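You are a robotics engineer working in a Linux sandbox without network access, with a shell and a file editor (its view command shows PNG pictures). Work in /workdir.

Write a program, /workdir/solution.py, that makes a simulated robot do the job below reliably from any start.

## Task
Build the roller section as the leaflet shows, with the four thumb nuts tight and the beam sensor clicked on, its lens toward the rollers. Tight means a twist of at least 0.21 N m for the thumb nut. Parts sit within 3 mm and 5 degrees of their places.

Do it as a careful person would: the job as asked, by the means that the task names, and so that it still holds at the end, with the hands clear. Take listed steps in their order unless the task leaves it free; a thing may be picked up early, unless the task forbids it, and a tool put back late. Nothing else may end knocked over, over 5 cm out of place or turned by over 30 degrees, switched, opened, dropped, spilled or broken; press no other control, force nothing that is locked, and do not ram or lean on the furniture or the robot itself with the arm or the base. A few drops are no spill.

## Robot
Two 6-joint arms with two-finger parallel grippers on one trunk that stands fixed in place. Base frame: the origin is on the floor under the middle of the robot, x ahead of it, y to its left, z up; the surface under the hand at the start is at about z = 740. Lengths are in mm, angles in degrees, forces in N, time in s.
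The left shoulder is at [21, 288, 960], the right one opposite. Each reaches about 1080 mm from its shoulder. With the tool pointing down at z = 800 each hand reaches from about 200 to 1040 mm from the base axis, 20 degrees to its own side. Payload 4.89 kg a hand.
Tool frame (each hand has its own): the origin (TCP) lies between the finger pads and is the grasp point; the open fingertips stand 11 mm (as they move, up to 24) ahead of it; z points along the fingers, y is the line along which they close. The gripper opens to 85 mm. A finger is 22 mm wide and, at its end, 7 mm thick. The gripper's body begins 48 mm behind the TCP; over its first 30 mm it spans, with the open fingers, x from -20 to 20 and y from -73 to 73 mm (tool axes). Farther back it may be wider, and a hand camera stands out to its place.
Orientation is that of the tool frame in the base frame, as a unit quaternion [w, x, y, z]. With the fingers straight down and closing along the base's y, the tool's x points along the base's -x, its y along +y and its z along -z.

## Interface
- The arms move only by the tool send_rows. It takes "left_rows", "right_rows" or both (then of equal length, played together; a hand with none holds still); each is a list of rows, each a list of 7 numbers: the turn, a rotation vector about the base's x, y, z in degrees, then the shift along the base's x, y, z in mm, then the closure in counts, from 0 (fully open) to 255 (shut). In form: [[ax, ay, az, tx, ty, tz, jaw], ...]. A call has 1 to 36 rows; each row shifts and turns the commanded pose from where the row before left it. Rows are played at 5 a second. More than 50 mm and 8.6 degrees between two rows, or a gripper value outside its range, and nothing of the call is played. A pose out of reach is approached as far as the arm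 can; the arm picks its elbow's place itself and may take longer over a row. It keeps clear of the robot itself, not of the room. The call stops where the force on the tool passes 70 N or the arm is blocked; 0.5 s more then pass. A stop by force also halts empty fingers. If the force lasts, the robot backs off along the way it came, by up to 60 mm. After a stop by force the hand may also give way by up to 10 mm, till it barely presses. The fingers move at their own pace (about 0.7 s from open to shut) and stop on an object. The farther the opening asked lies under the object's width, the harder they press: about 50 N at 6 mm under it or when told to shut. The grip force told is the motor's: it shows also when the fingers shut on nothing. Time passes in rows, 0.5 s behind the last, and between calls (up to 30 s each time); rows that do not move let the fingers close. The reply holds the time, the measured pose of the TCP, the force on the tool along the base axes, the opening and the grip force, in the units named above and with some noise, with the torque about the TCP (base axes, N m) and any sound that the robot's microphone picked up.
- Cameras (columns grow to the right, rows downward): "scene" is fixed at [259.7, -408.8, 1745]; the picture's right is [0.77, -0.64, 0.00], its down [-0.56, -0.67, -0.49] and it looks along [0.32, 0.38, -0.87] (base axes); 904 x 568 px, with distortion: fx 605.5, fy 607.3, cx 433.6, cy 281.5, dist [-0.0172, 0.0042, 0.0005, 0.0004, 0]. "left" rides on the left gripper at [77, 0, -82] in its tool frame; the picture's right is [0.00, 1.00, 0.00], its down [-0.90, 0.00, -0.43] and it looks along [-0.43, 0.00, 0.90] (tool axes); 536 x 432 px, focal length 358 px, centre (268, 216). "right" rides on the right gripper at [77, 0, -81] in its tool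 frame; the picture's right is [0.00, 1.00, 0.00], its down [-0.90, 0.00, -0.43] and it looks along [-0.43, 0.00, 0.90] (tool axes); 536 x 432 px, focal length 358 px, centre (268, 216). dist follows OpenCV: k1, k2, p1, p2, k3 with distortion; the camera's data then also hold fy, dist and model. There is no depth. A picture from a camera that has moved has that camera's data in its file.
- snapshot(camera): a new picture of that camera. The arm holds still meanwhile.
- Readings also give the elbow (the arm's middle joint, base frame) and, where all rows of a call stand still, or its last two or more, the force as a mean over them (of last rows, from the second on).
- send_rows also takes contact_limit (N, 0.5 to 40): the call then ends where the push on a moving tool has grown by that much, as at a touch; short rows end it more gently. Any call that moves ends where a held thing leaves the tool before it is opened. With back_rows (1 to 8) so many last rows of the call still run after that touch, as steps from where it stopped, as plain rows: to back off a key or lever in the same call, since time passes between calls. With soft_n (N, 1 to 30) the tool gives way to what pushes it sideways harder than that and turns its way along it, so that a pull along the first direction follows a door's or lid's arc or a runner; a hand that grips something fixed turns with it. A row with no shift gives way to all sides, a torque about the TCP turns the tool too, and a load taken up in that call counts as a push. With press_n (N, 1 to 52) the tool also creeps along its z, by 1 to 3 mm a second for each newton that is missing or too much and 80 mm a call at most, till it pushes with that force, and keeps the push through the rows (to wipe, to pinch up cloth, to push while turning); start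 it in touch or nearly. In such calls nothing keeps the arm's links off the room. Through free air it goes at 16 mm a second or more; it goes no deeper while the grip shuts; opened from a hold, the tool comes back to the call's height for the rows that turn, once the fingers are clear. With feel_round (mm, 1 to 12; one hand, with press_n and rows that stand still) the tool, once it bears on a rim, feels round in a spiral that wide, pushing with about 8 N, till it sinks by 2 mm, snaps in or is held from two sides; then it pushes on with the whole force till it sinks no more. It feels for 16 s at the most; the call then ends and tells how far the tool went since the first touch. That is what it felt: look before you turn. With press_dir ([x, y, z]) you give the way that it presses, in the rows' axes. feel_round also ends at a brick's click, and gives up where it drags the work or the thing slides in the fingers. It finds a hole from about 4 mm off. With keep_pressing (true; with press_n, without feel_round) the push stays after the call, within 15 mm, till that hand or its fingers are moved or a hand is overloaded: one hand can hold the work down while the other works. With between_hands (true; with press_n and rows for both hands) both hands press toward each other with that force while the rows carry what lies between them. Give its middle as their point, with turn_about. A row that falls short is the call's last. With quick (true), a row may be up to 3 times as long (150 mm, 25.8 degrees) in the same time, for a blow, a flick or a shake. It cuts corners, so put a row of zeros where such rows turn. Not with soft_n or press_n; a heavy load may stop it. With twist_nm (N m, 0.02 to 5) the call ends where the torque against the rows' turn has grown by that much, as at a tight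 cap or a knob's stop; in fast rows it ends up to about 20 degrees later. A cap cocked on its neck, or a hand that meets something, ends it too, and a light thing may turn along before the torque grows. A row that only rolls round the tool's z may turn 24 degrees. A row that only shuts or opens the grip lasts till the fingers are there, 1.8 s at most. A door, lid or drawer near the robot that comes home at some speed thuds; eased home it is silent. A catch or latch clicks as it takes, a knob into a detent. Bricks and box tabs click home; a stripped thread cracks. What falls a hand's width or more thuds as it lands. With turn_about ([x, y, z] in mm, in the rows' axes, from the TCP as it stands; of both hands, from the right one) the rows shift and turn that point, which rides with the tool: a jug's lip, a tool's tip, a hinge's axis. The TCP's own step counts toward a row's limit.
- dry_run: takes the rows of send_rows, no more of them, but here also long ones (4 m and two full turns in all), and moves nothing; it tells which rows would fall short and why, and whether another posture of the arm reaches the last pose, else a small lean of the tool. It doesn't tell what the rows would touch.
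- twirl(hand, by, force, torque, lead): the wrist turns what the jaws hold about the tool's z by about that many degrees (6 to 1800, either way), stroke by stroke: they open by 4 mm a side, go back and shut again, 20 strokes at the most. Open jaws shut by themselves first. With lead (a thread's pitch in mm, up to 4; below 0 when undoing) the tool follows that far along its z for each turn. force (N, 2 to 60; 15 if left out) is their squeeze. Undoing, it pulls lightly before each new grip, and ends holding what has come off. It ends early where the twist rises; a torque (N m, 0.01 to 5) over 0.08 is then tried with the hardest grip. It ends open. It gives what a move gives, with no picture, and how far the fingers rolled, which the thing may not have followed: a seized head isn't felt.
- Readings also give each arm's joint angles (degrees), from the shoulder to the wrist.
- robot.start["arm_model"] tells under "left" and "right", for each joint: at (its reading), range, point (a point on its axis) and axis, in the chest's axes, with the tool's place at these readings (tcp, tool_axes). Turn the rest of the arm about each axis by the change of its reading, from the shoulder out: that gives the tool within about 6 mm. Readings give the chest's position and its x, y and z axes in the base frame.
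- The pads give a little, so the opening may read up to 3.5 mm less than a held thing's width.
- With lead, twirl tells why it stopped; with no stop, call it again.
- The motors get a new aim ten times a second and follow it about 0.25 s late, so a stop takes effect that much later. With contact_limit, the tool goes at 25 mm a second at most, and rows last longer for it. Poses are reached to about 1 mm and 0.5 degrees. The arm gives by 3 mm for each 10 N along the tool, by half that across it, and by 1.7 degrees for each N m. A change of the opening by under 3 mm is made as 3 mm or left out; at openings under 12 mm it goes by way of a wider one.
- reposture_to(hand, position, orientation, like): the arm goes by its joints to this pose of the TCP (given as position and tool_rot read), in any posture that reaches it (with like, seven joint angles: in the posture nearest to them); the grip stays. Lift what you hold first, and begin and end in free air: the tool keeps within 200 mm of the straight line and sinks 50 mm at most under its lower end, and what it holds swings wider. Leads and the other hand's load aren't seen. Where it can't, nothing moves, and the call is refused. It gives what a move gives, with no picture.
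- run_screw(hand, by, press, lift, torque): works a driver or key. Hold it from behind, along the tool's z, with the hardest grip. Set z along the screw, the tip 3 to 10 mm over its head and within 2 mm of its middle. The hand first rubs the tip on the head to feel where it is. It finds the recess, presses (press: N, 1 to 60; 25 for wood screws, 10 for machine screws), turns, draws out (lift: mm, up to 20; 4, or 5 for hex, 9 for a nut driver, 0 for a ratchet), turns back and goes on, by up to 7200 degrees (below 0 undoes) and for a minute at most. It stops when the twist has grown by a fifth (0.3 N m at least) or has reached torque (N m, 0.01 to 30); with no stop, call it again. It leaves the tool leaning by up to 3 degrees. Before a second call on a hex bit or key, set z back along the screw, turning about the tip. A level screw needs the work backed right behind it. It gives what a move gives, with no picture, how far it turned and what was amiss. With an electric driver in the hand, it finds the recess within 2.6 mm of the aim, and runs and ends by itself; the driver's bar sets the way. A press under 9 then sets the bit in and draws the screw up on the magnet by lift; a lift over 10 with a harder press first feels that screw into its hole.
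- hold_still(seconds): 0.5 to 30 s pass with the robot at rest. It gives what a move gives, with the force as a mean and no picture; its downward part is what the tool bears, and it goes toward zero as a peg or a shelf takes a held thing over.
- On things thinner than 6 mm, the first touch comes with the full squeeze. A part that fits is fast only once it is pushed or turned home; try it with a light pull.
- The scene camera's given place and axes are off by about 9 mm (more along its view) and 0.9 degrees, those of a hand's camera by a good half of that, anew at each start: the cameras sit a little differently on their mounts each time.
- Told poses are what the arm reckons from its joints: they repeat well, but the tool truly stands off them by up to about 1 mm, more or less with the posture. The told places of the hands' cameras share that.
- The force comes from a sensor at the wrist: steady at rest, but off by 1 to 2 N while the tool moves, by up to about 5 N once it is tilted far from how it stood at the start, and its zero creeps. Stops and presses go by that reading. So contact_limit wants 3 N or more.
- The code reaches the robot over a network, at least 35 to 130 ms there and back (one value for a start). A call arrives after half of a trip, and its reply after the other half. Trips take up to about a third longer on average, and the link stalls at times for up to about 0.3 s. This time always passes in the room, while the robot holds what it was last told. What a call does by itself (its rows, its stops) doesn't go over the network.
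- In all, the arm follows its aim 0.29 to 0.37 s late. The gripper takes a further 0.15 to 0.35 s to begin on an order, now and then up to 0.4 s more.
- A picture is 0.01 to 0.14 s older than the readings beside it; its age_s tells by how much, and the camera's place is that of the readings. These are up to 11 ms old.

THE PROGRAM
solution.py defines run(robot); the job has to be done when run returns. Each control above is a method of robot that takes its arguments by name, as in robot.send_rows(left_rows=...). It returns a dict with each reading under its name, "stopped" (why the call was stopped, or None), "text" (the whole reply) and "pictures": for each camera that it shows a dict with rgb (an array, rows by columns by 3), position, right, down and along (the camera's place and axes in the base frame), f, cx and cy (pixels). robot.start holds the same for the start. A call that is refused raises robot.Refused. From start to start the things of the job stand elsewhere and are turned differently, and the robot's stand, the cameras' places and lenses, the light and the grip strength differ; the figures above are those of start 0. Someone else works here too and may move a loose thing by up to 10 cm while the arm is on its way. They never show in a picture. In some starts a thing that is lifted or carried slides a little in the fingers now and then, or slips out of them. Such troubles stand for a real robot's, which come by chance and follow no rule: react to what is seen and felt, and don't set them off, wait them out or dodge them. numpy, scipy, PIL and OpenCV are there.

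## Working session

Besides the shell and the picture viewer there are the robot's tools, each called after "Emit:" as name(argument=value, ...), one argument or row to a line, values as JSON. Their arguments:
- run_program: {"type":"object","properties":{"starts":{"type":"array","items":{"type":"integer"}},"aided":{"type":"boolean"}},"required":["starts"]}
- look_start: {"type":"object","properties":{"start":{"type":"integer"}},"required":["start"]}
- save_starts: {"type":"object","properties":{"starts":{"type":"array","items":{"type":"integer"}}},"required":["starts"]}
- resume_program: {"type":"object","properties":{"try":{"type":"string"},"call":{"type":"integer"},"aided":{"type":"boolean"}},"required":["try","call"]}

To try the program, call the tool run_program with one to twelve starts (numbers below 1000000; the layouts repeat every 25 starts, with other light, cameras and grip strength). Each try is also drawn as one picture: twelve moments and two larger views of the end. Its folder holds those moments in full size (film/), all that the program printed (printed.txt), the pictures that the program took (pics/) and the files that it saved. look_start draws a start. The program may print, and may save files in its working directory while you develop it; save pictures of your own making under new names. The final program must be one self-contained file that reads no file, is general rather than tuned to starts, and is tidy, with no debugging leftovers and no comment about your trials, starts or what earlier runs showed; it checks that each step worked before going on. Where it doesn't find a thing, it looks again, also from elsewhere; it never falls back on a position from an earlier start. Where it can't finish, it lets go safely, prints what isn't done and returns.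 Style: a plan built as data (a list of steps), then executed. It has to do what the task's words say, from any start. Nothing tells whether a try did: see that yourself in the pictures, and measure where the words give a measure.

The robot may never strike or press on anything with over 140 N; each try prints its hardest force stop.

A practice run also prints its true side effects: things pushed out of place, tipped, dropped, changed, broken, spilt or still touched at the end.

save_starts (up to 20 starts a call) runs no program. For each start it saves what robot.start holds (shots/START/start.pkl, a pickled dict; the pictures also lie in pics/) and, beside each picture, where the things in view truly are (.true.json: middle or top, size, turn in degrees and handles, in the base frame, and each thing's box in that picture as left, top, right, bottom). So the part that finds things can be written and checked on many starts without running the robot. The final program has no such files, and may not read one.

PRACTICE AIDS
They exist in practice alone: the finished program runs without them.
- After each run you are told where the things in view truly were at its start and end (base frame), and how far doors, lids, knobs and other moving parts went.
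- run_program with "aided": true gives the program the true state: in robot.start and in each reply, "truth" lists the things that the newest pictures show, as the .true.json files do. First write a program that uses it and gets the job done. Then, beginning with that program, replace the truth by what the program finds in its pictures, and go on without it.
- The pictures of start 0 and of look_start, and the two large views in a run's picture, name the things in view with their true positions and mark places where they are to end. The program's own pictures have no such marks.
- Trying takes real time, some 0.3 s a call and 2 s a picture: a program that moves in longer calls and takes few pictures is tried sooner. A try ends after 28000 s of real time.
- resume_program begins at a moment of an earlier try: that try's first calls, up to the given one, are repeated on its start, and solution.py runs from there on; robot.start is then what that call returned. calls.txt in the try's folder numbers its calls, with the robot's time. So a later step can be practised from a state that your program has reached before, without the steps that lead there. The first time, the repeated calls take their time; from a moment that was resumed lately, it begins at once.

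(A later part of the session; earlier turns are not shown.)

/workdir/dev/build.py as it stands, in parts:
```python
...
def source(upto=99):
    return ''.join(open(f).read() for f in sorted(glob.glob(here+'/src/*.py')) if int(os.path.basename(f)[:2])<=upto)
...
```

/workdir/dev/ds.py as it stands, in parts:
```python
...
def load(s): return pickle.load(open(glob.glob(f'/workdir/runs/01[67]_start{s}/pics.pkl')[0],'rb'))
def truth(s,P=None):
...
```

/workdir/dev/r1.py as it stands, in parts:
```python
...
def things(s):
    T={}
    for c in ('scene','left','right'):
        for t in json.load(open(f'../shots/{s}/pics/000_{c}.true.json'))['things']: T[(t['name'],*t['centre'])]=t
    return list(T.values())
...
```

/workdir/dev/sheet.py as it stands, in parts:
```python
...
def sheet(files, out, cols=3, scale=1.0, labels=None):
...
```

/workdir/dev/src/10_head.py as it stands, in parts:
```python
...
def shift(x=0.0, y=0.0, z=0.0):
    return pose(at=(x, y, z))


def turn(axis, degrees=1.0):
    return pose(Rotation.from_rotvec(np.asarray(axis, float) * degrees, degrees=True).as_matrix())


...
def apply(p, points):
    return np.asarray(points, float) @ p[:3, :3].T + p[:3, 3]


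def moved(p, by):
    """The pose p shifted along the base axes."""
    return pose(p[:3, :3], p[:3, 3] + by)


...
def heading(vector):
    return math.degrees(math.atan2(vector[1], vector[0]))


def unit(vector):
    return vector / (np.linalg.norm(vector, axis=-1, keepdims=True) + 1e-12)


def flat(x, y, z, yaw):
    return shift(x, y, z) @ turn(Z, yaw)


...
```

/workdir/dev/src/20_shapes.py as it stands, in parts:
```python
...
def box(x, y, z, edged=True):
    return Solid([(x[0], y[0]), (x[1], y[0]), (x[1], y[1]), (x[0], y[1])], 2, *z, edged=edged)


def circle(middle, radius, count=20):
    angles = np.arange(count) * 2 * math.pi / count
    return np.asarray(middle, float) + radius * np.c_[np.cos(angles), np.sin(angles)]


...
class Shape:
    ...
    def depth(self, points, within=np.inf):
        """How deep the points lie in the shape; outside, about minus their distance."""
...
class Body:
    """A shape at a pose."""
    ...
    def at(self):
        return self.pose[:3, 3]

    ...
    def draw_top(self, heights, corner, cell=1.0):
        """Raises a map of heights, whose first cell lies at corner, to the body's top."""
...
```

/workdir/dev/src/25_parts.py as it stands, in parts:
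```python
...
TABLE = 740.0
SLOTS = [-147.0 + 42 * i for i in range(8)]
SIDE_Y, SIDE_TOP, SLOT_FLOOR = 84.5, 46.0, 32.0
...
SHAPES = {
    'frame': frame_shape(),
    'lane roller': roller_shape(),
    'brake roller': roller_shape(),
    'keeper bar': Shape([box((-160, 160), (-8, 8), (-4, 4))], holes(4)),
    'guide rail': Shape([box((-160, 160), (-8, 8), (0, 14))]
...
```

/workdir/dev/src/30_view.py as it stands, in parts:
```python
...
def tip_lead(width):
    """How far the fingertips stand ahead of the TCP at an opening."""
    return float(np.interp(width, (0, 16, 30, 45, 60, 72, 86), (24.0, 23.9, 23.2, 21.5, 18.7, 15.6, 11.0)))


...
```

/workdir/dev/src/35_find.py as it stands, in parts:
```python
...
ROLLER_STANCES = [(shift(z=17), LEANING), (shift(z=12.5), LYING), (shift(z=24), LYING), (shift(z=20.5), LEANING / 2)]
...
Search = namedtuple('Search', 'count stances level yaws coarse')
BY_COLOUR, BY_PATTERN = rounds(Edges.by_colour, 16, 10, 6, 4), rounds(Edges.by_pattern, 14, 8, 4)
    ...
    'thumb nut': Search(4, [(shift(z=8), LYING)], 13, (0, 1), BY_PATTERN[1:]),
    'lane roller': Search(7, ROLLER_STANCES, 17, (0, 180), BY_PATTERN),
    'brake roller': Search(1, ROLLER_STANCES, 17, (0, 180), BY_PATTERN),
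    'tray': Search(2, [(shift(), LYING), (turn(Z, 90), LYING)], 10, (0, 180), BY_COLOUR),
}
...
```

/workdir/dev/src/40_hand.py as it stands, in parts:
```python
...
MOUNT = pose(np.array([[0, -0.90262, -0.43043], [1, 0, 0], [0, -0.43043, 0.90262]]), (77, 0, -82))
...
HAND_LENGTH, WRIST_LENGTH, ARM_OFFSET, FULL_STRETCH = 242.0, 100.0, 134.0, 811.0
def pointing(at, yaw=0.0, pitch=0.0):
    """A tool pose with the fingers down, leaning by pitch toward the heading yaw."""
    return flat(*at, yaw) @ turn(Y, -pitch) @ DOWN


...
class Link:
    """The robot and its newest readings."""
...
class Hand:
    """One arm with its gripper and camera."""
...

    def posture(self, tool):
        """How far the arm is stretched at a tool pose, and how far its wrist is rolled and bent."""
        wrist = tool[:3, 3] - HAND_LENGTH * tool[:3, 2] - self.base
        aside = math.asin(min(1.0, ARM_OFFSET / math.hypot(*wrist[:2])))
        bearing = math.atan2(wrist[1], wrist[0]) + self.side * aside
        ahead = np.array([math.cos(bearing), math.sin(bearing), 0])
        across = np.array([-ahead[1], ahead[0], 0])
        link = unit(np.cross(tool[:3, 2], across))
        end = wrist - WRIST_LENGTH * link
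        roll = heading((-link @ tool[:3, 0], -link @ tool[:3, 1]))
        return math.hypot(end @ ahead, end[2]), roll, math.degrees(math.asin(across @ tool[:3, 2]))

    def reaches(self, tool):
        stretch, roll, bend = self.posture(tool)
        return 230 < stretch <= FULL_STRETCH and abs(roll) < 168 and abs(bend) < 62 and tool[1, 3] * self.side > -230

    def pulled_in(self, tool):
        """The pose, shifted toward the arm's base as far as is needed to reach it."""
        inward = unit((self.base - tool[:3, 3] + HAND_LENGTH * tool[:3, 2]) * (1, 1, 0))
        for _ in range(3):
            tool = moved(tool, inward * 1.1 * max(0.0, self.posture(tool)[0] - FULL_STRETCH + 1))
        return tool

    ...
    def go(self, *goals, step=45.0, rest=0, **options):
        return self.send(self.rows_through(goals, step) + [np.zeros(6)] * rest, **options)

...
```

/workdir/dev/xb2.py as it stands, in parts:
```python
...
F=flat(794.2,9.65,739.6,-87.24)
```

```bash
cd /workdir/dev; cat d3.py d4.py dd.sh ds.py c1.py c2.py xb2.py build.py; cat d11.py
```

```text
from c2 import *
def setup(s):
    P=load(s); V,hs=mk(P)
    for n in hs: hs[n].mount=M[s,n]
    return P,V,hs,Body('frame',M[s,'left','f'])
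def err(b,T):
    c=[t for t in T if t['name']==b.kind]
    if not c: return None
    t=min(c,key=lambda t:np.linalg.norm(b.at-t['centre'])); tb=body(t)
    e=apply(inverse(tb.pose),b.at); dy=(heading(b.pose[:3,0])-heading(tb.pose[:3,0])+90)%180-90
    return np.r_[e,dy if b.kind!='thumb nut' else 0,abs(math.degrees(math.asin(b.pose[2,0])))-min(t['tilt'],0 if t['tilt']>9 else 9)]
if __name__=='__main__':
  R=[]
  for s in eval(sys.argv[1]):
    P,V,hs,fr=setup(s); T=truth(s,P); t0=time.time(); known=[fr]
    for k,S in SEARCH.items():
        if k=='frame': continue
        f=find(V,k,S.count,known); known+=f
        R+=[(s,k,b.trust,0,b.pose,err(b,T)) for b in f]
    print(s,'%.0fs'%(time.time()-t0),end=' ',flush=True)
  pickle.dump(R,open(sys.argv[2],'wb'))
import pickle,numpy as np
np.set_printoptions(precision=2, suppress=True, linewidth=170)
R=pickle.load(open('/tmp/a.pkl','rb'))+pickle.load(open('/tmp/b.pkl','rb'))
N={'leaflet':1,'tray':2,'lane roller':7,'brake roller':1,'keeper bar':2,'guide rail':2,'thumb nut':4,'end stop':1,'beam sensor':1}
print()
for k,n in N.items():
    lo=[];E=[];bad=[]
    for s in range(20):
        u=[r for r in R if r[0]==s and r[1]==k]
        lo.append('%d'%(u[-1][2]*100) if len(u)==n else '-%d'%(n-len(u)))
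        for r in u:
            if r[5] is not None and not(k=='thumb nut' and np.abs(r[5]).max()>30):
                if np.abs(r[5]).max()>2.2: bad.append(('  bad',s,r[4][:3,3].round(),r[5],'%.2f'%r[2]))
                else: E.append(r[5])
    print(k,*lo,*((np.mean(E,0),np.std(E,0)) if E else ()))
    for b in bad: print(*b)
export OMP_NUM_THREADS=1 OPENBLAS_NUM_THREADS=1; python3 d3.py "range(10)" /tmp/a.pkl "$@" >/dev/null & python3 d3.py "range(10,20)" /tmp/b.pkl "$@"; wait; python3 d4.py
import pickle,glob,time,json,sys
from build import source
def load(s): return pickle.load(open(glob.glob(f'/workdir/runs/01[67]_start{s}/pics.pkl')[0],'rb'))
def truth(s,P=None):
    T={}
    for p in P or load(s):
        for t in p['truth']: T[(t['name'],*t['centre'])]=t
    for c in ('scene','left','right'):
        for t in json.load(open(f'/workdir/shots/{s}/pics/000_{c}.true.json'))['things']:
            if not any(k[0]==t['name'] and max(abs(a-b) for a,b in zip(k[1:],t['centre']))<3 for k in T): T[(t['name'],*t['centre'])]=t
    return list(T.values())
from ds import *
exec(source(40))
np.set_printoptions(precision=2, suppress=True, linewidth=170)
class H:
    def __init__(s,n): s.name=n; s.mount=MOUNT.copy()
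def mk(P):
    hs={n:H(n) for n in('left','right')}; V=[]
    for p in P:
        axes=Rotation.from_matrix(np.stack([p[k] for k in('right','down','along')],1)).as_matrix()
        V.append(View(p,pose(axes@MOUNT[:3,:3].T,p['tcp']),p['width'],hs[p['name']]))
    return V,hs
def bundle(V,fr,h,reaches=(8,8,5,5,3,3,2,2,2),jit=(0.3,0.03)):
    told=[v.tool.copy() for v in V]
    for reach in reaches:
        n=12+6*len(V); A=np.zeros((n,n)); b=np.zeros(n); rs=[]
        for i,v in enumerate(V):
            m=match_edges(v,fr,reach); soft=reach/5
            J1,r=equations(m,fr.pose,soft); J2,_=equations(m,v.camera,soft); J3,_=equations(m,v.tool,soft)
            J=np.c_[J1,-J2,-J3]; idx=np.r_[0:12,12+6*i:18+6*i]
            A[np.ix_(idx,idx)]+=J.T@J; b[idx]+=J.T@r
            w=1/np.repeat(jit,3)**2*(10 if reach>4 else 1)
            A[idx[12:],idx[12:]]+=w; b[idx[12:]]-=w*offset(told[i],v.tool)
            rs.append(np.median(np.abs(m.miss[m.weight>.5])) if len(m.miss) else 0)
        A+=np.eye(n)*1e-3
        d=np.linalg.solve(A,b)
        fr.pose=nudged(fr.pose,d[:6]); h.mount=nudged(h.mount,d[6:12])
        for i,v in enumerate(V): v.tool=nudged(v.tool,d[12+6*i:18+6*i])
    return np.array(rs)
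if __name__=='__main__':
  out={}
  for s in range(20):
    P=load(s); V,hs=mk(P); T=truth(s,P); f=[t for t in T if t['name']=='roller frame'][0]
    for n,o in (('left',0),('right',8)):
        fr=Body('frame',flat(*f['centre'][:2],740,f['yaw'])); t0=time.time()
        rs=bundle([V[o+i] for i in (3,4,5,6,7)],fr,hs[n])
        out[s,n]=hs[n].mount
        print(s,n[0],'f %.0f'%V[o].f,offset(MOUNT,hs[n].mount),(fr.at-[*f['centre'][:2],740]).round(1),(turn_vector(fr.pose)-[0,0,f['yaw']]).round(2),'%.2f %.1fs'%(rs.mean(),time.time()-t0))
  pickle.dump(out,open('mounts.pkl','wb'))
from c1 import *
M=pickle.load(open('mounts.pkl','rb'))
def body(t):
    k={'roller frame':'frame'}.get(t['name'],t['name']); c=t['centre']
    if k=='frame': return Body(k,flat(c[0],c[1],740,t['yaw']))
    return Body(k,flat(*c,t['yaw']+(90 if k=='end stop' else 0)))
if __name__=='__main__':
  for s in range(20):
    P=load(s); V,hs=mk(P); T=truth(s,P)
    for n in hs: hs[n].mount=M[s,n]
    W=[]
    for v in V:
        g=np.stack(np.meshgrid(np.arange(540,1000,10.),np.arange(-600,600,10.),[740]),-1).reshape(-1,3)
        px=v.project(g[v.shows(g)]); W.append(np.median(sample(v.smooth,px[None])[0],0))
    W=np.array(W)
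    print(s,sorted({t['foot_top_z'][0] for t in T if t['name'] in('keeper bar','roller frame','guide rail')}),'L',W[:5,1].round(),(W[1]/W[1,1]),'R',W[8:13,1].round(),(W[9]/W[9,1]))


import pickle
np.set_printoptions(precision=2, suppress=True, linewidth=160)
LOG=open('log.txt','w'); PICS=[]
def say(*a): print(*a,file=LOG,flush=True)
_call=Link.call
def call(self,control,**k):
    r=_call(self,control,**k)
    if control=='snapshot':
        h=k['camera']; p=dict(r['pictures'][h]); p['name']=h; p['truth']=r.get('truth')
        if h!='scene': p['tcp']=np.array(self.readings[h+'_position']); p['width']=self.readings[h+'_grip_width']
        say('  snap',len(PICS),h); PICS.append(p)
    elif control!='dry_run':
        h=k.get('hand') or ('left' if 'left_rows' in k else 'right')
        rows=k.get(h+'_rows'); o={a:b for a,b in k.items() if not a.endswith('_rows') and a!='hand'}
        extra=[l[:200] for l in r['text'].split('\n') if not l.startswith(('left','right','chest','time_s','joints allow'))]
        say(control[:5],h[0],np.array(rows)[:,:6].sum(0).round(1) if rows else '',o or '','->',r[h+'_position'],'t',r['time_s'],'F',r.get(h+'_mean force') or r[h+'_contact_force'],'T',r[h+'_ft_torque'],'w',r[h+'_grip_width'],r[h+'_grip_force'],*extra)
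    return r
Link.call=call
def done(): pickle.dump(PICS,open('pics.pkl','wb'))
def settle(h,goal,lift=4):
    for i in range(3):
        e=goal[:3,3]-h.tool[:3,3]
        if np.abs(e[:2]).max()<.35 and np.abs(turn_vector(goal@inverse(h.tool))).max()<.33: break
        h.go(moved(goal,lift*Z),goal,rest=1)
F=flat(794.2,9.65,739.6,-87.24)
import glob,sys,os
here=os.path.dirname(os.path.abspath(__file__))
def source(upto=99):
    return ''.join(open(f).read() for f in sorted(glob.glob(here+'/src/*.py')) if int(os.path.basename(f)[:2])<=upto)
if __name__=='__main__':
    open(here+'/sol.py','w').write(source())
    open(here+'/../solution.py','w').write(source()+''.join(open(here+'/'+f).read() for f in sys.argv[1:]))
from d7 import *
R=pickle.load(open('/tmp/a.pkl','rb'))+pickle.load(open('/tmp/b.pkl','rb'))
ims=[]
for s in eval(sys.argv[1]):
    P,V,hs,fr=setup(s); T=truth(s,P); K=[fr]+[Body(r[1],r[4]) for r in R if r[0]==s]; k='lane roller'
    known=[b for b in K if 'roller' not in b.kind]
    for t in T:
        if t['name']==k and min(np.linalg.norm(b.at-t['centre']) for b in K)>10:
            b=body(t); print(s,t['centre'],t['yaw'],t['tilt'],t['foot_top_z'],'true belief',best_stance(k,flat(*t['centre'][:2],740,t['yaw']),V,known)[0])
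            for i,p in enumerate(itertools.islice(spot(V,k,known),30)):
                if np.linalg.norm(p[:3,3]-b.at)<90:
                    tr,c=best_stance(k,p,V,known); print('  ',i,apply(inverse(b.pose),p[:3,3])[:2].round(),round((heading(p[:3,0])-t['yaw']+90)%180-90),'%.2f'%tr,err(c,T),[o.kind for o in near(c,known) if clash(c,o)])
            ims+=[crop(v,b,130,1.7,k,draw=False) for v in best_views(b,V,1)]
    if s in (0,2):
        k='tray' if s==0 else 'leaflet'
        for p in itertools.islice(spot(V,k,[fr]),4): tr,c=best_stance(k,p,V,[fr]); print(k,p[:2,3],round(heading(p[:3,0])),tr,c.at,round(heading(c.pose[:3,0])),[o.kind for o in near(c,[fr]) if clash(c,o)])
from sheet import sheet
sheet(ims,'../view/a.png',2,1,['']*99)
```

```bash
cd /workdir/dev; cat x13.py; echo ------; cat x12.py; echo -----; cat x11.py; ls /workdir /workdir/runs /workdir/shots | head -100
```

```text
def run(robot):
    link=Link(robot); H=[Hand(link,'left'),Hand(link,'right')]
    fr=[t for t in robot.start['truth'] if t['name']=='roller frame'][0]; F=flat(*fr['centre'][:2],740,fr['yaw'])
    park=lambda h: pointing((450,480*h.side,1100))
    H[1].go(park(H[1]))
    for h in H:
        for x,y,z,p in ((450,480,1100,0),(740,480,1090,0),(880,330,1040,10),(720,130,1070,0),(470,130,1100,0)):
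            g=pointing((x,y*h.side,z),0,p); h.go(g,rest=1); h.snap(); say(np.array(h.posture(g)),h.reading('joint angles'))
        for yaw,pitch,y in ((0,0,0),(75,-10,-40),(-75,20,-40)):
            g=h.pulled_in(h.looking_at(apply(F,[-50*h.side,y,40]),290,yaw*h.side,pitch)); h.go(g,rest=2); h.snap(); say(np.array(h.posture(g)),h.reading('joint angles'))
        h.go(park(h))
    done()
------

def run(robot):
    link=Link(robot); L,R=Hand(link,'left'),Hand(link,'right')
    S=flat(972,107.8,739.6+11,-24)@turn(Y,90)
    def carry(S,g,S2,push=False):
        G=inverse(S)@g
        L.set_opening(42); L.go(moved(g,130*Z)); L.go(moved(g,35*Z),rest=1); L.snap(); L.go(g,step=5,contact_limit=6,rest=1); L.grip(0); L.slide(130*Z,rest=1); L.snap()
        t=S2@G; L.go(moved(t,130*Z),rest=1)
        if push: return t
        L.go(moved(t,10*Z),rest=1); L.slide(-13*Z,step=2,contact_limit=4); L.snap(); link.call('snapshot',camera='scene'); L.grip(40); L.slide(60*Z,rest=1); L.snap(); L.slide(70*Z)
    S2=flat(600,300,739.6+11,90)@turn(Y,90)
    carry(S,pointing(S[:3,3],-24,25)@shift(z=-19),S2)
    S3=flat(600,300,739.6+20,90)
    carry(S2,pointing(S2[:3,3]+[0,8,0],-90,35)@shift(z=-21),S3)
    S4=F@flat(-177,84.5,46+20,180)
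    t=carry(S3,pointing(S3[:3,3]+[0,0,2],-90,0)@shift(z=-23),S4,True)
    g=moved(t,16*Z); L.go(g,rest=1); settle(L,g); L.snap()
    for i in range(16):
        L.slide(-2*Z,rest=2)
        if L.reading('mean force')[2]>50: break
    L.snap(); L.slide(6*Z,rest=2); L.slide(2*Z,rest=2);L.slide(2*Z,rest=2);L.slide(2*Z,rest=2); L.grip(40); L.slide(80*Z,rest=1); L.snap()
    L.go(pointing(apply(F,[-177,40,150]),0,30),rest=1); L.snap()
    done()
-----

def run(robot):
    link=Link(robot); L,R=Hand(link,'left'),Hand(link,'right')
    c=np.array([703.6,131.2,850.3])
    L.set_opening(36); L.go(pointing(c+60*Z,-79+22.5+135)); L.go(pointing(c,-79+22.5+135),step=15,rest=1); L.grip(0)
    Link.call=_call
    def spin(a,n=1,**k): return L.send([np.r_[0,0,a/n,0,0,0]]*n,**k)
    tot=0
    for i in range(26):
        spin(-8,2); tot+=8; T=[L.reading('ft_torque')]; f=[L.reading('contact_force')]; snd=[l for l in link.readings['text'].split('\n') if not l.startswith(('left','right','chest','time_s','joints allow'))]
        for k in range(3): L.send([np.zeros(6)]); T.append(L.reading('ft_torque')); f.append(L.reading('contact_force'))
        y=''
        if i%4==3: y=[(t['yaw'],t['centre']) for t in robot.snapshot(camera='left')['truth'] if t['name'] in('thumb nut','roller frame')]
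        say(tot,np.array(T)[:,2],'xy',np.abs(np.array(T)[:,:2]).max().round(2),'F',np.mean(f,0),'w',L.width,'yaw',round(heading(-L.tool[:3,0]),1),snd,y)
    done()
/workdir:
dev
pics
runs
shots
solution.py
start0
view

/workdir/runs:
002_start1
003_start0
004_start1
004_start16
004_start2
004_start3
004_start4
004_start5
004_start6
004_start7
005_start0
006_start0
007_start0
008_start0
009_start0
010_start0
011_start0
012_start0
013_start0
014_start0
015_start0
016_start0
016_start1
016_start2
016_start3
016_start4
016_start5
016_start6
016_start7
016_start8
016_start9
017_start10
017_start11
017_start12
017_start13
017_start14
017_start15
017_start16
017_start17
017_start18
017_start19

/workdir/shots:
0
1
10
11
12
13
14
15
16
17
18
19
2
3
4
5
6
7
8
9
```

View /workdir/start0/pics/000_scene.png

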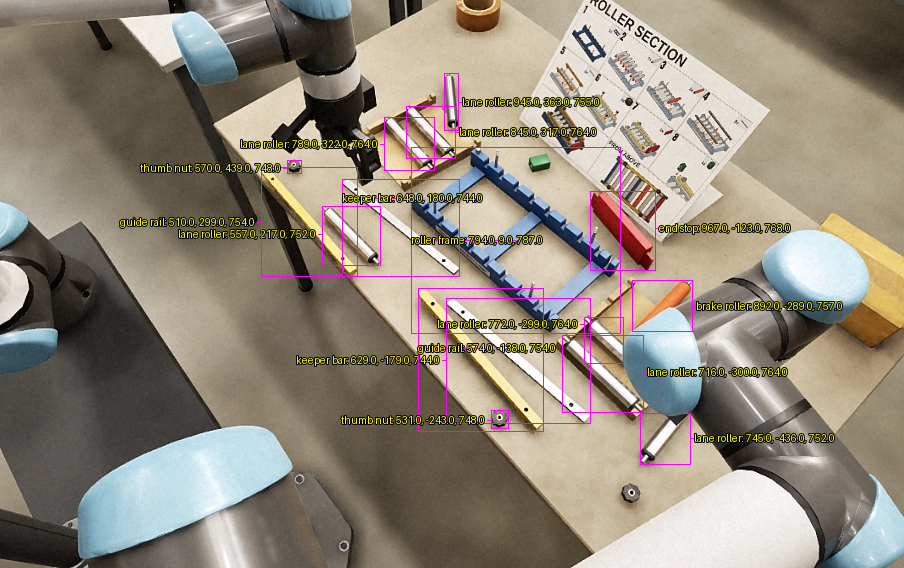

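```bash
cd /workdir/dev; cat geo.py | head -60; cat d7.py; cat x9.py x10.py | head -80; cat lg.sh showpics.py sheet.py
```

```text
import json, pickle, numpy as np, cv2
def loadcam(path):
    c=json.load(open(path.replace('.png','.json')))
    for k in ('position','right','down','along'): c[k]=np.array(c[k],float)
    c['rgb']=cv2.imread(path)[:,:,::-1].copy()
    return c
def ray(c,u,v):
    d=c['along']+c['right']*(u-c['cx'])/c['f']+c['down']*(v-c['cy'])/c.get('fy',c['f'])
    return d/np.linalg.norm(d)
def onplane(c,u,v,z):
    d=ray(c,u,v); return c['position']+d*(z-c['position'][2])/d[2]
def proj(c,P):
    q=np.asarray(P,float)-c['position']
    z=q@c['along']
    return np.stack([c['cx']+c['f']*(q@c['right'])/z, c['cy']+c.get('fy',c['f'])*(q@c['down'])/z],-1)
from d5 import *
def views(run):
    P=[p for p in pickle.load(open(f'../runs/{run}_start0/pics.pkl','rb'))]
    I=[i for i,p in enumerate(P) if p.get('name','left')!='scene']
    for p in P: p.setdefault('name','left')
    V,hs=mk([P[i] for i in I])
    for n in hs: hs[n].mount=M[0,n]
    return dict(zip(I,V))
def over(v,b,half,sc):
    q=v.project(b.at); x,y=int(q[0]),int(q[1])
    im=cv2.copyMakeBorder(((v.rgb[:,:,::-1]/255)**.55*255).astype(np.uint8),300,300,300,300,0)[y+300-half:y+300+half,x+300-half:x+300+half]
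    im=cv2.resize(im,None,fx=sc,fy=sc,interpolation=cv2.INTER_CUBIC)
    pts=apply(b.pose,b.shape.outline(apply(inverse(b.pose),v.eye))[0])
    for p in v.project(pts): cv2.circle(im,tuple(((p-[x-half,y-half]+.5)*sc*16-8).astype(int)),20,(0,0,255),-1,cv2.LINE_AA,4)
    return im
if __name__=='__main__':
    V=views('011'); W=views('005'); ims=[]
    b=Body('thumb nut',flat(570,439,748,-86)); U=[W[i] for i in W if W[i].shows(b.at[None])[0] and np.linalg.norm(W[i].eye-b.at)<230]
    fit(b,U,(3,3,.1,.1,.1,20),coarse=(),fine=(4,3,2,2)); print(b.at,len(U)); ims+=[over(v,b,45,6) for v in U[:3]]
    b=Body('thumb nut',flat(*V[1].tool[:2,3],748,heading(V[1].tool[:3,0])+22.5)); fit(b,[V[0],V[1]],(3,3,.1,.1,.1,20),coarse=(),fine=(4,3,2,2)); print(b.at)
    ims+=[over(V[i],b,45,6) for i in (0,1)]
    b=Body('thumb nut',V[2].tool@shift(z=19.4)@turn(X,180)@turn(Z,22.5)); ims.append(over(V[2],b,45,6))
    from sheet import sheet
    sheet(ims,'../view/a.png',3,1,['']*99)

def run(robot):
    link=Link(robot); L,R=Hand(link,'left'),Hand(link,'right')
    L.set_opening(40); L.go(pointing([620,387,900]),rest=1); v=L.snap()
    t=[t for t in PICS[-1]['truth'] if 'nut' in t['name'] and t['centre'][1]>0][0]; say(t)
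    b=Body('thumb nut',flat(*t['centre'][:2],747.6,t['yaw']))
    yaw=(t['yaw']+22.5+22.5)%45-22.5
    g=pointing([*t['centre'][:2],739.6+23.4+4],yaw)
    L.go(moved(g,30*Z),rest=1); L.snap(); L.go(g,step=10,rest=1); settle(L,g); L.grip(0); L.slide(150*Z,rest=2); L.snap()
    t=pointing(apply(F,[-126,-84.5,97+27.4+4]),0)
    L.go(moved(t,25*Z)); L.go(t,rest=1); settle(L,t); L.snap()
    L.slide(-15*Z,step=1.5,contact_limit=4); L.send([np.zeros(6)]*3); L.snap()
    for i in range(8):
        link.call('twirl',hand='left',by=720,force=15,torque=0.3,lead=1.0); L.snap()
        if 'twist' in str(link.readings['stopped']): break
    L.set_opening(L.width); L.slide(100*Z); L.go(pointing(apply(F,[-126,-130,160]),0,30),rest=1); L.snap()
    done()

def run(robot):
    link=Link(robot); L,R=Hand(link,'left'),Hand(link,'right')
    def spin(a,n=1,about=None,**k):
        if about is not None: k['turn_about']=[float(v) for v in about-R.tool[:3,3]]
        return R.send([np.r_[0,0,a/n,0,0,0]]*n+[np.zeros(6)]*k.pop('rest',0),**k)
    n=np.array([530.6,-242.6,739.6]); L.go(pointing([600,350,1050]))
    R.set_opening(36); R.go(pointing(n+160*Z),rest=1)
    G=lambda p,yaw: pointing(p+10*Z,yaw,28)@shift(z=-21.0)
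    g=G(n,-2-22.5); R.go(moved(g,30*Z),rest=1); R.snap(); R.go(g,step=5,contact_limit=6,rest=1); settle(R,g); R.grip(0); R.slide(150*Z,rest=2); R.snap()
    s=apply(F,[126,-84.5,0])
    g=G(s+101*Z,60); R.go(moved(g,25*Z)); R.go(g,rest=1); settle(R,g); R.snap(); link.call('snapshot',camera='scene')
    R.slide(-20*Z,step=1.5,contact_limit=4); R.send([np.zeros(6)]*3); R.snap()
    z=R.tool[2,3]-G(s,0)[2,3]; say('nut bottom',z)
    for i in range(30):
        stopped=spin(-90,12,s,twist_nm=.2)
        if stopped: break
        R.grip(36); z=max(z-.25,82); spin(90,12,s); R.go(G(s+z*Z,60),rest=1); R.grip(24 if i%2 else 0)
        if i%6==5: R.snap()
    R.snap(); R.grip(0)
    for i in range(10):
        spin(-5,1,s)
        if abs(R.reading('ft_torque')[2])>.45: break
    R.grip(36); R.slide(80*Z); R.snap()
    # end stop
    c=np.array([967,-123,739.6+56]); G=lambda p,yaw: pointing(p-14*Z,yaw,30)@shift(z=-14)
    g=G(c,79); R.set_opening(40); R.go(moved(g,90*Z),rest=1); R.snap(); R.go(moved(g,35*Z),rest=1); R.snap(); R.go(g,step=5,contact_limit=6,rest=1); R.grip(0); R.slide(110*Z,rest=1); R.snap()
    g=G(apply(F,[174,0,46+56+4]),2.76); R.go(moved(g,60*Z)); R.go(g,rest=1); settle(R,g); R.snap(); link.call('snapshot',camera='scene')
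    for i in range(4): R.slide(-3*Z,rest=2)
    R.slide(-28*Z,step=3,contact_limit=10); R.send([np.zeros(6)]*3); R.snap(); R.grip(28); R.slide(70*Z,rest=1); R.snap()
    R.go(pointing([500,-480,1100]))
    L.set_opening(85)
    s=np.array([972,107.8,751])
    for yaw,pitch in ((-20,30),(-80,25),(40,30)):
        g=pointing(s,yaw,pitch)@shift(z=-70); L.go(moved(g,40*Z),rest=2); L.snap()
    done()
#!/bin/bash
grep -v '  snap' runs/$1_start*/log.txt | sed 's/stopped in row/STOP row/; s/(\(left\|right\) hand): the force on the tool changed.*//; s/  */ /g' | cut -c1-${2:-300}
import sys,pickle,numpy as np
sys.path.insert(0,'/workdir/dev')
from sheet import sheet
P=pickle.load(open(sys.argv[1]+'/pics.pkl','rb')); I=eval(sys.argv[2]) if len(sys.argv)>2 else range(len(P))
sheet([np.ascontiguousarray(P[i]['rgb'][:,:,::-1]) for i in I],'/workdir/view/a.png',int(sys.argv[3]) if len(sys.argv)>3 else 4,float(sys.argv[4]) if len(sys.argv)>4 else .6,[str(i) for i in I])
import sys, cv2, numpy as np
def sheet(files, out, cols=3, scale=1.0, labels=None):
    ims=[]
    for i,f in enumerate(files):
        im=cv2.imread(f) if isinstance(f,str) else f
        im=cv2.resize(im,None,fx=scale,fy=scale,interpolation=cv2.INTER_AREA if scale<1 else cv2.INTER_CUBIC)
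        cv2.putText(im,labels[i] if labels else (f[-28:] if isinstance(f,str) else str(i)),(4,14),0,0.45,(0,255,255),1)
        ims.append(im)
    h=max(i.shape[0] for i in ims); w=max(i.shape[1] for i in ims)
    rows=(len(ims)+cols-1)//cols
    S=np.zeros((rows*h,cols*w,3),np.uint8)
    for k,im in enumerate(ims):
        S[(k//cols)*h:(k//cols)*h+im.shape[0],(k%cols)*w:(k%cols)*w+im.shape[1]]=im
    cv2.imwrite(out,S)
if __name__=='__main__':
    sheet(sys.argv[4:],sys.argv[1],int(sys.argv[2]),float(sys.argv[3]))
```

```bash
cd /workdir/dev; python3 - <<'E'
import re
p='src/35_find.py'; s=open(p).read()
a="    'lane roller': Search(7, ROLLER_STANCES, 17, (0, 180), BY_PATTERN),\n"; b="    'brake roller': Search(1, ROLLER_STANCES, 17, (0, 180), BY_PATTERN),\n"
s=s.replace(a+b,b+a); open(p,'w').write(s)
E
time bash dd.sh; python3 d11.py "[2,10]"
```

```text
10 10s 11 9s 12 9s 13 8s 14 10s 15 10s 16 8s 17 10s 18 11s 19 10s 
leaflet 65 62 59 69 66 65 70 61 67 67 64 62 75 58 69 63 71 65 76 70
tray 64 68 63 -1 64 64 65 66 67 68 57 -1 68 70 67 60 61 59 67 61
lane roller 52 59 -3 45 50 56 46 52 49 51 -1 54 38 53 48 49 52 -1 51 43 [-0.07 -0.18  0.32  0.03  0.02] [0.47 0.45 0.4  0.29 0.1 ]
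  bad 0 [945. 364. 757.] [ 0.86  1.18  2.26  0.33 -2.14] 0.52
  bad 2 [ 755. -221.  761.] [ 0.92  0.51 -2.56 -0.03  1.38] 0.47
  bad 7 [1052.  363.  755.] [-0.11 -0.63  2.71 -1.45  1.52] 0.55
  bad 7 [1082. -326.  758.] [-3.04 -3.27  6.45  0.6   1.04] 0.53
  bad 12 [ 613. -186.  751.] [ 1.01  2.46 -1.36 -1.62  1.12] 0.39
  bad 17 [911. 406. 756.] [ 0.14 -0.28  0.61 -0.07 -3.72] 0.60
  bad 18 [ 691. -383.  756.] [ 0.81  0.14  0.35  0.53 -4.8 ] 0.52
  bad 19 [ 952. -252.  755.] [-0.26 -0.37  0.32 -0.44 -2.67] 0.51
brake roller 66 55 45 50 47 56 60 50 52 47 54 63 69 60 47 65 54 47 52 48 [-0.04  0.27  0.08  0.04  0.04] [0.5  0.55 0.48 0.39 0.12]
keeper bar 87 83 41 83 77 84 73 83 87 86 74 83 85 86 85 78 83 84 82 83 [ 0.11 -0.11  0.09 -0.02  0.03] [0.53 0.47 0.15 0.29 0.03]
guide rail 77 79 72 72 70 75 71 78 77 74 68 78 80 74 77 71 81 68 81 75 [-0.09 -0.08  0.    0.    0.04] [0.45 0.39 0.15 0.3  0.03]
thumb nut 61 63 62 52 62 64 70 58 63 59 66 57 62 62 69 52 57 55 61 66 [ 0.13 -0.06  0.08  0.    0.  ] [0.54 0.55 0.08 0.   0.  ]
end stop 67 64 60 62 54 60 63 55 58 56 55 69 59 63 58 61 62 54 60 61 [-0.07 -0.13 -0.06 -0.07  0.03] [0.74 0.87 0.18 0.31 0.02]
beam sensor 75 78 84 80 67 72 63 71 64 76 69 81 69 76 83 76 77 73 71 73
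2 [639.0, 104.0, 759.0] -87.0 5 [739.0, 779.0] true belief 0.579902441358751
   17 [-80.  30.] -4 -0.01 [-78.02  34.48  -0.79  -8.24  -4.33] ['frame']
2 [811.0, -224.0, 764.0] -94.0 0 [752.0, 776.0] true belief 0.4898426795927153
   2 [  0. -59.] 7 0.47 [ 0.92  0.51 -2.56 -0.03  1.38] []
   3 [21.  5.] -1 0.27 [17.59  0.27 -0.25  0.74  0.01] ['tray']
   7 [ 1. 42.] 3 0.47 [ 0.12 55.8   0.29  0.32  0.01] []
   9 [-21. -15.] 50 0.13 [-28.95 -11.02  -0.74  44.83   1.84] []
   22 [-74.  -1.] -87 0.09 [-76.76 -13.76  -1.27 -87.1    1.13] ['tray']
   29 [ 20. -15.] 50 0.11 [24.08 -9.78 -3.17 49.68  1.6 ] []
2 [1011.0, -230.0, 752.0] -116.0 74 [737.0, 768.0] true belief 0.3796379234557064
   6 [ 4. -8.] 2 0.37 [ 1.58 -1.09  3.47  0.01  0.01] []
leaflet [1225.   -12.5] -89 0.03920251607916096 [1228.56  -12.2   740.02] -89 []
leaflet [1062.5   -5. ] -92 0.5960096984234273 [1061.43   -6.47  740.3 ] -92 []
leaflet [1057.5    2.5] -95 0.5918630647706038 [1061.29   -6.35  740.31] -92 []
leaflet [620. 230.] -87 0.2745110638726907 [622.71 226.83 740.  ] -86 []
10 [620.0, -199.0, 752.0] -90.0 112 [736.0, 768.0] true belief 0.45409064428175167
   7 [-57. -62.] 77 -0.04 [-55.83 -62.57   4.9   77.05   0.38] ['guide rail']
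   10 [-37. -60.] 73 -0.02 [-36.08 -60.26   3.37  72.73   0.06] ['guide rail']
   12 [66. 52.] 89 0.15 [-71.64  23.99  -8.11 -85.85   0.62] []
   15 [  1. -50.] -55 -0.01 [  1.06 -49.62   4.3  -54.81   0.52] ['guide rail']
   20 [ -2. -10.] -5 0.31 [ 0.54 -3.01  0.43 -1.92  0.01] []
real	1m38.643s
user	3m10.290s
sys	0m1.451s
```

```bash
cd /workdir/dev; cat > src/50_plan.py <<'E'


# ------------------------------------------------------------------------------------ room for the gripper

def spaced(low, high, step):
    return np.linspace(low, high, math.ceil((high - low) / step) + 1)


def skin(x, y, z, step):
    """Points all over the surface of a box."""
    points = np.array(list(itertools.product(*(spaced(*span, step) for span in (x, y, z)))))
    return points[((points == points.min(0)) | (points == points.max(0))).any(1)]


@lru_cache
def finger_points(width, opening):
    """Points around the room that the fingers sweep as they shut from an opening to a width."""
    layers = []
    for rise in (*range(0, 42, 3), *range(42, 78, 6)):
        outer = np.interp(rise, (0, 8, 42, 75), (opening / 2 + 7.5, opening / 2 + 8, opening / 2 + 24, 73))
        half, z = 11 if rise < 40 else 20, tip_lead(width) - rise
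        ring = np.array(list(itertools.product(spaced(-half, half, 3), spaced(width / 2, outer, 3), [z])))
        layers.append(ring[(np.abs(ring[:, 0]) == half) | (ring[:, 1] == outer) | (rise == 0)])
    points = np.vstack(layers)
    return np.vstack([points, points * (1, -1, 1)])


BODY_POINTS = np.vstack([skin((-20, 20), (-73, 73), (-78, -48), 9), skin((20, 70), (-15, 15), (-135, -105), 9),
                         apply(MOUNT, skin((-22, 22), (-22, 22), (-35, 2), 8))]
                        + [np.c_[circle((0, 0), 45, 24), np.full(24, z)] for z in range(-190, -80, 12)])
WRIST_RADIUS = 65


class Room:
    """How high things stand within an area, with margins of several sizes around them."""

    def __init__(self, bodies, area, margins=(6.0, 3.5, 2.0, 1.0), cell=1.0):
        self.corner, self.cell = area[0], cell
        heights = np.zeros(((area[1] - area[0]) / cell).astype(int), np.float32)
        for body in bodies:
            body.draw_top(heights, self.corner, cell)
        self.maps = []
        for margin in margins:
            span = np.arange(-int(margin / cell), int(margin / cell) + 1) * cell
            disk = (np.hypot(span, span[:, None]) <= margin + 0.3).astype(np.uint8)
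            self.maps.append(np.maximum(cv2.dilate(heights, disk) + 0.6 * margin, TABLE + 0.5))
        self.wide = cv2.dilate(self.maps[0], np.ones((int(1.6 * WRIST_RADIUS / cell),) * 2, np.uint8)) + WRIST_RADIUS

    def overlap(self, points, heights):
        """By how much the points would have to rise to clear a map."""
        i, j = np.clip(((points[:, :2] - self.corner) / self.cell).round(), 0, np.subtract(heights.shape, 1)).astype(int).T
        return (heights[i, j] - points[:, 2]).max()

    def arm_overlap(self, hand, tool):
        return max(self.overlap(apply(tool, BODY_POINTS), self.maps[0]), self.overlap(hand.posture(tool).joints, self.wide))

    def tightness(self, points):
        """A cost that grows as the points come near to things."""
        return next((cost for cost, heights in zip((0, 1, 3, 8), self.maps) if self.overlap(points, heights) < 0), math.inf)


def around(point, reach):
    return point[:2] + np.array([[-reach], [reach]])


# ------------------------------------------------------------------------------------ grasps
# A grasp is the tool's pose in the axes of the part. A twin is a turn that leaves a part as it is, or
# by which it tips into the pads as they shut. Each comes with a cost that tells how awkward it is.

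Grasp = namedtuple('Grasp', 'tool width cost')
FLIPS = [(turn(Z, yaw), 0) for yaw in (0, 180)]


def pinch(point, pitch, dip, width):
    """The tool pose aimed at a point, with the fingers' lowest corner dip under that."""
    lean = math.radians(pitch)
    return pointing(point, 0, pitch) @ shift(z=(dip - 11 * abs(math.sin(lean))) / math.cos(lean) - tip_lead(width))


def lengthwise(width, level, dip, dip_per_degree, offsets, best_offset, extra=0.0):
    """Grasps across a long part. Offsets count toward the camera, which should see that end."""
    return [Grasp(pinch((-along, 0, level), pitch, dip + dip_per_degree * abs(pitch), width), width,
                  extra + 0.04 * abs(along - best_offset) + (0.05 if pitch > 0 else -0.09) * pitch)
            for along in offsets for pitch in (0, 12, 24, 35, 45, -15, -30)]


def rolled(angles, level):
    return [(flip @ shift(z=level) @ turn(X, angle) @ shift(z=-level), 0.2 * abs(angle))
            for flip, _ in FLIPS for angle in angles]


def sensor_grasps():
    return [Grasp(turn(Z, yaw) @ pointing((0, 0, 0), 0, pitch) @ shift(z=-21.5), width, 0 if yaw % 180 == 0 else 1)
            for yaw, width in ((0, 25.9), (180, 25.9), (90, 22.0), (270, 22.0))
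            for pitch in (0, 180, *(s * p for p in (12, 24, 35, 45, 55, 70, 90, 110, 125, 135) for s in (1, -1)))]


Handling = namedtuple('Handling', 'grasps taken put')
ROLLER_OFFSETS, ROLLER_TWINS = (-40, -20, 0, 20, 40, 55), rolled((0, 9, -9, 16, -16, 22, -22), 0)
ROLLER = Handling(lengthwise(24.5, 0, 6.4, 0.1, ROLLER_OFFSETS, 20) + lengthwise(24.5, 0, 3.5, 0.1, ROLLER_OFFSETS, 20, 3),
                  ROLLER_TWINS, ROLLER_TWINS)
NUT_TWINS = [(turn(Z, 22.5 + 45 * i), 0) for i in range(8)]
HANDLING = {
    'lane roller': ROLLER,
    'brake roller': ROLLER,
    'keeper bar': Handling(lengthwise(15.8, 0, 2.3, 0, range(-3, 82, 7), 46), FLIPS, FLIPS),
    'guide rail': Handling(lengthwise(15.8, 7, 6.5, 0.12, range(-3, 82, 7), 46), FLIPS, FLIPS),
    'thumb nut': Handling([Grasp(pinch((0, 0, 2), pitch, 6 + 0.045 * pitch, 25.9), 25.9, 0.08 * pitch)
                           for pitch in (0, 10, 19, 28, 35)], NUT_TWINS, NUT_TWINS),
    'end stop': Handling(lengthwise(18.0, 17, 10, 0.1, (-25, 0, 25, 45, 58), 25),
                         rolled((0, 8, -8, 15, -15, 22, -22), 17), FLIPS),
    'beam sensor': Handling(sensor_grasps(), [(shift(), 0)], [(shift(), 0)]),
}

# A hold is a way for a hand to have a part at one place: which twin of its pose is meant, and how
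# wide the fingers stand before they shut or after they let go.
Hold = namedtuple('Hold', 'cost twin opening')
Move = namedtuple('Move', 'cost hand grasp part pick goal place')
TAKING_GAPS, PUTTING_GAPS = ((8.0, 0), (5.5, 0.5), (3.5, 2), (2.2, 5)), ((5.5, 0), (3.5, 0.3), (2.2, 2))


@lru_cache
def usable_grasps(kind):
    """The grasps at which neither the palm nor the camera meets the part."""
    return [g for g in HANDLING[kind].grasps if SHAPES[kind].depth(apply(g.tool, BODY_POINTS), 8).max() < -5]


def best_hold(hand, grasp, at, twins, gaps, room):
    best = Hold(math.inf, None, None)
    for twin, cost in twins:
        tool = at @ twin @ grasp.tool
        if cost >= best.cost or tool[2, 2] > -0.52:
            continue
        cost += max(hand.strain(tool), hand.strain(moved(tool, 50 * Z))) + 3 * (1 + tool[2, 2])
        if cost >= best.cost or room.arm_overlap(hand, tool) > 0:
            continue
        for gap, penalty in gaps:
            opening = round(grasp.width + 2 * gap + 22 * abs(tool[2, 1]))
            total = cost + penalty + room.tightness(apply(tool, finger_points(grasp.width, opening)))
            if total < best.cost:
                best = Hold(total, twin, opening)
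            if total == cost + penalty:
                break
    return best


def holds(hands, kind, at, room, taking, among=None):
    """For each hand and each grasp that can have a part at a pose, the best hold."""
    twins, gaps = (HANDLING[kind].taken, TAKING_GAPS) if taking else (HANDLING[kind].put, PUTTING_GAPS)
    grasps = usable_grasps(kind)
    found = {(hand, i): best_hold(hand, grasps[i], at, twins, gaps, room)
             for hand, i in (itertools.product(hands, range(len(grasps))) if among is None else among)}
    return {key: hold for key, hold in found.items() if hold.twin is not None}
E
python3 - <<'E'
p='src/40_hand.py'; s=open(p).read()
a=s.index('    def posture(self, tool):'); b=s.index('    def pulled_in')
s=s[:a]+'''    def posture(self, tool):
        """How far the arm is stretched at a tool pose, how its wrist is rolled and bent, and where that is."""
        wrist = tool[:3, 3] - HAND_LENGTH * tool[:3, 2] - self.base
        aside = math.asin(min(1.0, ARM_OFFSET / math.hypot(*wrist[:2])))
        bearing = math.atan2(wrist[1], wrist[0]) + self.side * aside
        cos, sin = math.cos(bearing), math.sin(bearing)
        ahead, across = np.array([cos, sin, 0]), np.array([-sin, cos, 0])
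        link = unit(ahead * -tool[2, 2] + Z * (ahead @ tool[:3, 2]))
        end = wrist - WRIST_LENGTH * link
        roll = heading((-link @ tool[:3, 0], -link @ tool[:3, 1]))
        joints = self.base + np.array([wrist, end, end + self.side * ARM_OFFSET * across])
        return Posture(math.hypot(end @ ahead, end[2]), roll, math.degrees(math.asin(across @ tool[:3, 2])), joints)

    def strain(self, tool):
        """A cost that grows toward the limits of the arm, and is infinite beyond them."""
        stretch, roll, bend, _ = self.posture(tool)
        crossing = -self.side * tool[1, 3]
        if not (230 < stretch <= FULL_STRETCH and abs(roll) < 165 and abs(bend) < 62 and crossing < 260):
            return math.inf
        return 0.05 * max(0, stretch - 780) + 0.004 * abs(roll) + 0.004 * max(0, crossing + 100)

'''+s[b:]
s=s.replace("self.posture(tool)[0] - FULL","self.posture(tool).stretch - FULL")
s=s.replace('''811.0

''','''811.0
Posture = namedtuple('Posture', 'stretch roll bend joints')

''',1)
open(p,'w').write(s)
E
cat > p1.py <<'E'
from ds import *
exec(source(59))
np.set_printoptions(precision=1, suppress=True, linewidth=170)
M=pickle.load(open('mounts.pkl','rb'))
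R=pickle.load(open('/tmp/a.pkl','rb'))+pickle.load(open('/tmp/b.pkl','rb'))
class Rb: pass
def world(s):
    rb=Rb(); rb.start=pickle.load(open(f'../shots/{s}/start.pkl','rb')); link=Link(rb)
    B=[Body('frame',M[s,'left','f'])]+[Body(r[1],r[4]) for r in R if r[0]==s]
    for t in truth(s):
        if t['name']=='lane roller' and min(np.linalg.norm(b.at-t['centre']) for b in B)>10: B.append(Body('lane roller',flat(*t['centre'],t['yaw'])))
    return [Hand(link,'left'),Hand(link,'right')],B
SEATS=[('lane roller',flat(x,0,36,90)) for i,x in enumerate(SLOTS) if i!=5]+[('brake roller',flat(SLOTS[5],0,36,90))]
SEATS+=[(k,flat(0,y,z,0)) for k,z in(('keeper bar',50),('guide rail',68)) for y in(SIDE_Y,-SIDE_Y)]
SEATS+=[('thumb nut',flat(x,y,90,0)) for x in(-126,126) for y in(SIDE_Y,-SIDE_Y)]+[('end stop',flat(174,0,43.5,90)),('beam sensor',flat(-177,84.5,66,180))]
def gd(g): return '%d/%d'%(-(g.tool@shift(z=20))[0,3],round(math.degrees(math.atan2(g.tool[0,2],-g.tool[2,2]))))
if __name__=='__main__':
  for s in eval(sys.argv[1]):
    H,B=world(s); F=B[0].pose; seated=[]; out=[]; t0=time.time()
    for kind,seat in SEATS:
        goal=F@seat; P=holds(H,kind,goal,Room(B,around(goal[:3,3],330)),False); G=usable_grasps(kind); best=[]; n=0
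        loose=[b for b in B if b.kind==kind and b not in seated]
        for b in loose:
            K=holds(H,kind,b.pose,Room([o for o in B if o is not b],around(b.at,330)),True,P)
            best+=[(K[k].cost+P[k].cost+G[k[1]].cost,k,b,K[k],P[k]) for k in K]
        if best:
            c,k,b,pk,pl=min(best,key=lambda e:e[0])
            if c>6: out.append('%s %.0f(%s %s pk%.0f o%d pl%.0f)'%(kind[:4],c,k[0].name[0],gd(G[k[1]]),pk.cost,pk.opening,pl.cost))
        else:
            b=loose[0]; K=holds(H,kind,b.pose,Room([o for o in B if o is not b],around(b.at,330)),True)
            if kind!='beam sensor' or not K or not P: out.append('NO %s %s pk%d pl%d'%(kind[:4],b.at.round(),len(K),len(P)))
        if kind=='beam sensor': out.append('peg tilt %s'%min([abs(math.degrees(math.acos(-G[k[1]].tool[2,2]))) for k in P],default=-1).__round__())
        b.pose=goal; seated.append(b)
    print(s,'%.0fs'%(time.time()-t0),'; '.join(out),flush=True)
E
export OMP_NUM_THREADS=1 OPENBLAS_NUM_THREADS=1; python3 p1.py "range(10)" > /tmp/o1 & python3 p1.py "range(10,20)" > /tmp/o2; wait; cat /tmp/o1 /tmp/o2
```

```text
0 8s end  8(r 23/24 pk1 o34 pl5); NO beam [973. 107. 751.] pk0 pl18; peg tilt 0
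1 7s keep 7(l 39/12 pk2 o27 pl4); NO beam [855.   4. 751.] pk0 pl24; peg tilt 0
2 14s lane 8(l 40/0 pk6 o39 pl2); end  7(l 25/0 pk5 o40 pl2); NO beam [914.  58. 751.] pk0 pl18; peg tilt 0
3 16s peg tilt 0
4 9s NO beam [937.  -1. 751.] pk0 pl22; peg tilt 0
5 24s NO lane [575. -88. 752.] pk0 pl114; NO lane [581. 390. 752.] pk0 pl116; peg tilt 0
6 8s NO end  [964.  34. 768.] pk8 pl37; NO beam [964. 213. 751.] pk0 pl18; peg tilt 0
7 8s lane 15(l 40/12 pk6 o44 pl4); keep 9(l 69/24 pk3 o27 pl5); NO keep [715. 221. 744.] pk0 pl101; NO end  [1051.  -32.  768.] pk0 pl19; peg tilt 0
8 12s lane 18(r 55/0 pk12 o35 pl1); end  16(r -26/24 pk7 o25 pl5); peg tilt 0
9 8s peg tilt 0
10 13s NO lane [ 620. -199.  752.] pk0 pl118; peg tilt 0
11 9s lane 7(r 39/12 pk5 o44 pl1); keep 8(l 69/24 pk1 o32 pl5); NO end  [1028.  -77.  768.] pk0 pl18; NO beam [1000.   74.  751.] pk0 pl10; peg tilt 12
12 14s NO beam [974. 282. 751.] pk0 pl22; peg tilt 0
13 8s peg tilt 0
14 17s NO lane [ 586. -166.  753.] pk0 pl118; keep 11(l 74/12 pk5 o23 pl3); peg tilt 0
15 8s NO lane [1010.  110.  752.] pk0 pl110; keep 7(r 69/24 pk1 o32 pl4); NO end  [976. -86. 768.] pk8 pl38; peg tilt 12
16 6s brak 7(r 39/12 pk4 o39 pl2); keep 12(l 79/35 pk4 o23 pl5); NO end  [1049.   21.  768.] pk0 pl26; NO beam [1062.  237.  751.] pk0 pl8; peg tilt 24
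17 16s NO lane [ 580. -225.  752.] pk0 pl118; NO beam [930. 134. 751.] pk0 pl18; peg tilt 0
18 10s NO lane [960. -88. 752.] pk0 pl80; keep 6(r 67/12 pk0 o32 pl4); NO beam [1001.  134.  751.] pk0 pl12; peg tilt 0
19 12s NO lane [708. 311. 754.] pk0 pl118; NO keep [680. -54. 744.] pk0 pl100; NO end  [987.  81. 767.] pk0 pl46; NO beam [1062.  320.  751.] pk0 pl18; peg tilt 0
```

```bash
cd /workdir/dev; cat > p2.py <<'E'
from p1 import *
from sheet import sheet
COL={'frame':(200,110,40),'lane roller':(150,150,150),'brake roller':(0,130,255),'keeper bar':(255,255,255),'guide rail':(0,220,240),'thumb nut':(40,40,40),'end stop':(30,30,220),'beam sensor':(40,180,40),'tray':(90,140,170),'leaflet':(230,220,220)}
def picture(B,c,half=150,cell=.75,pts=None):
    n=int(2*half/cell); corner=np.array(c[:2])-half; top=np.full((n,n),-np.inf); im=np.full((n,n,3),(120,150,150),np.uint8)
    for b in B:
        h=np.full((n,n),-np.inf); b.draw_top(h,corner,cell); m=h>top; im[m]=np.array(COL[b.kind])*np.clip(.75+(h[m,None]-740)/160,0,1); top=np.maximum(top,h)
    if pts is not None:
        for p in pts:
            i,j=((p[:2]-corner)/cell).astype(int)
            if 0<=i<n and 0<=j<n: im[i,j]=(255,0,255)
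    return np.ascontiguousarray(im[::-1,::-1])
if __name__=='__main__':
    C=eval(sys.argv[1]); sheet([picture(world(s)[1],(x,y),130,.85) for s,x,y in C],'../view/a.png',5,1,[str(c) for c in C])
E
python3 p2.py "[(5,575,-88),(5,581,390),(7,715,221),(10,620,-199),(14,586,-166),(15,1010,110),(17,580,-225),(18,960,-88),(19,708,311),(19,680,-54),(0,973,107),(1,855,4),(2,914,58),(4,937,-1),(6,964,213),(11,1000,74),(16,1062,237),(19,1062,320),(7,1051,-32),(19,987,81)]"; python3 - <<'E'
import sys; sys.path.insert(0,'.')
from p1 import *
H,B=world(0); print(H[0].base,H[1].base,len(usable_grasps('beam sensor')),{k:(len(usable_grasps(k)),len(HANDLING[k].grasps)) for k in HANDLING})
E
```

```text
[ 59.7 419.8 960. ] [  59.7 -420.2  960. ] 88 {'lane roller': (82, 84), 'brake roller': (82, 84), 'keeper bar': (86, 91), 'guide rail': (84, 91), 'thumb nut': (5, 5), 'end stop': (35, 35), 'beam sensor': (88, 88)}
```

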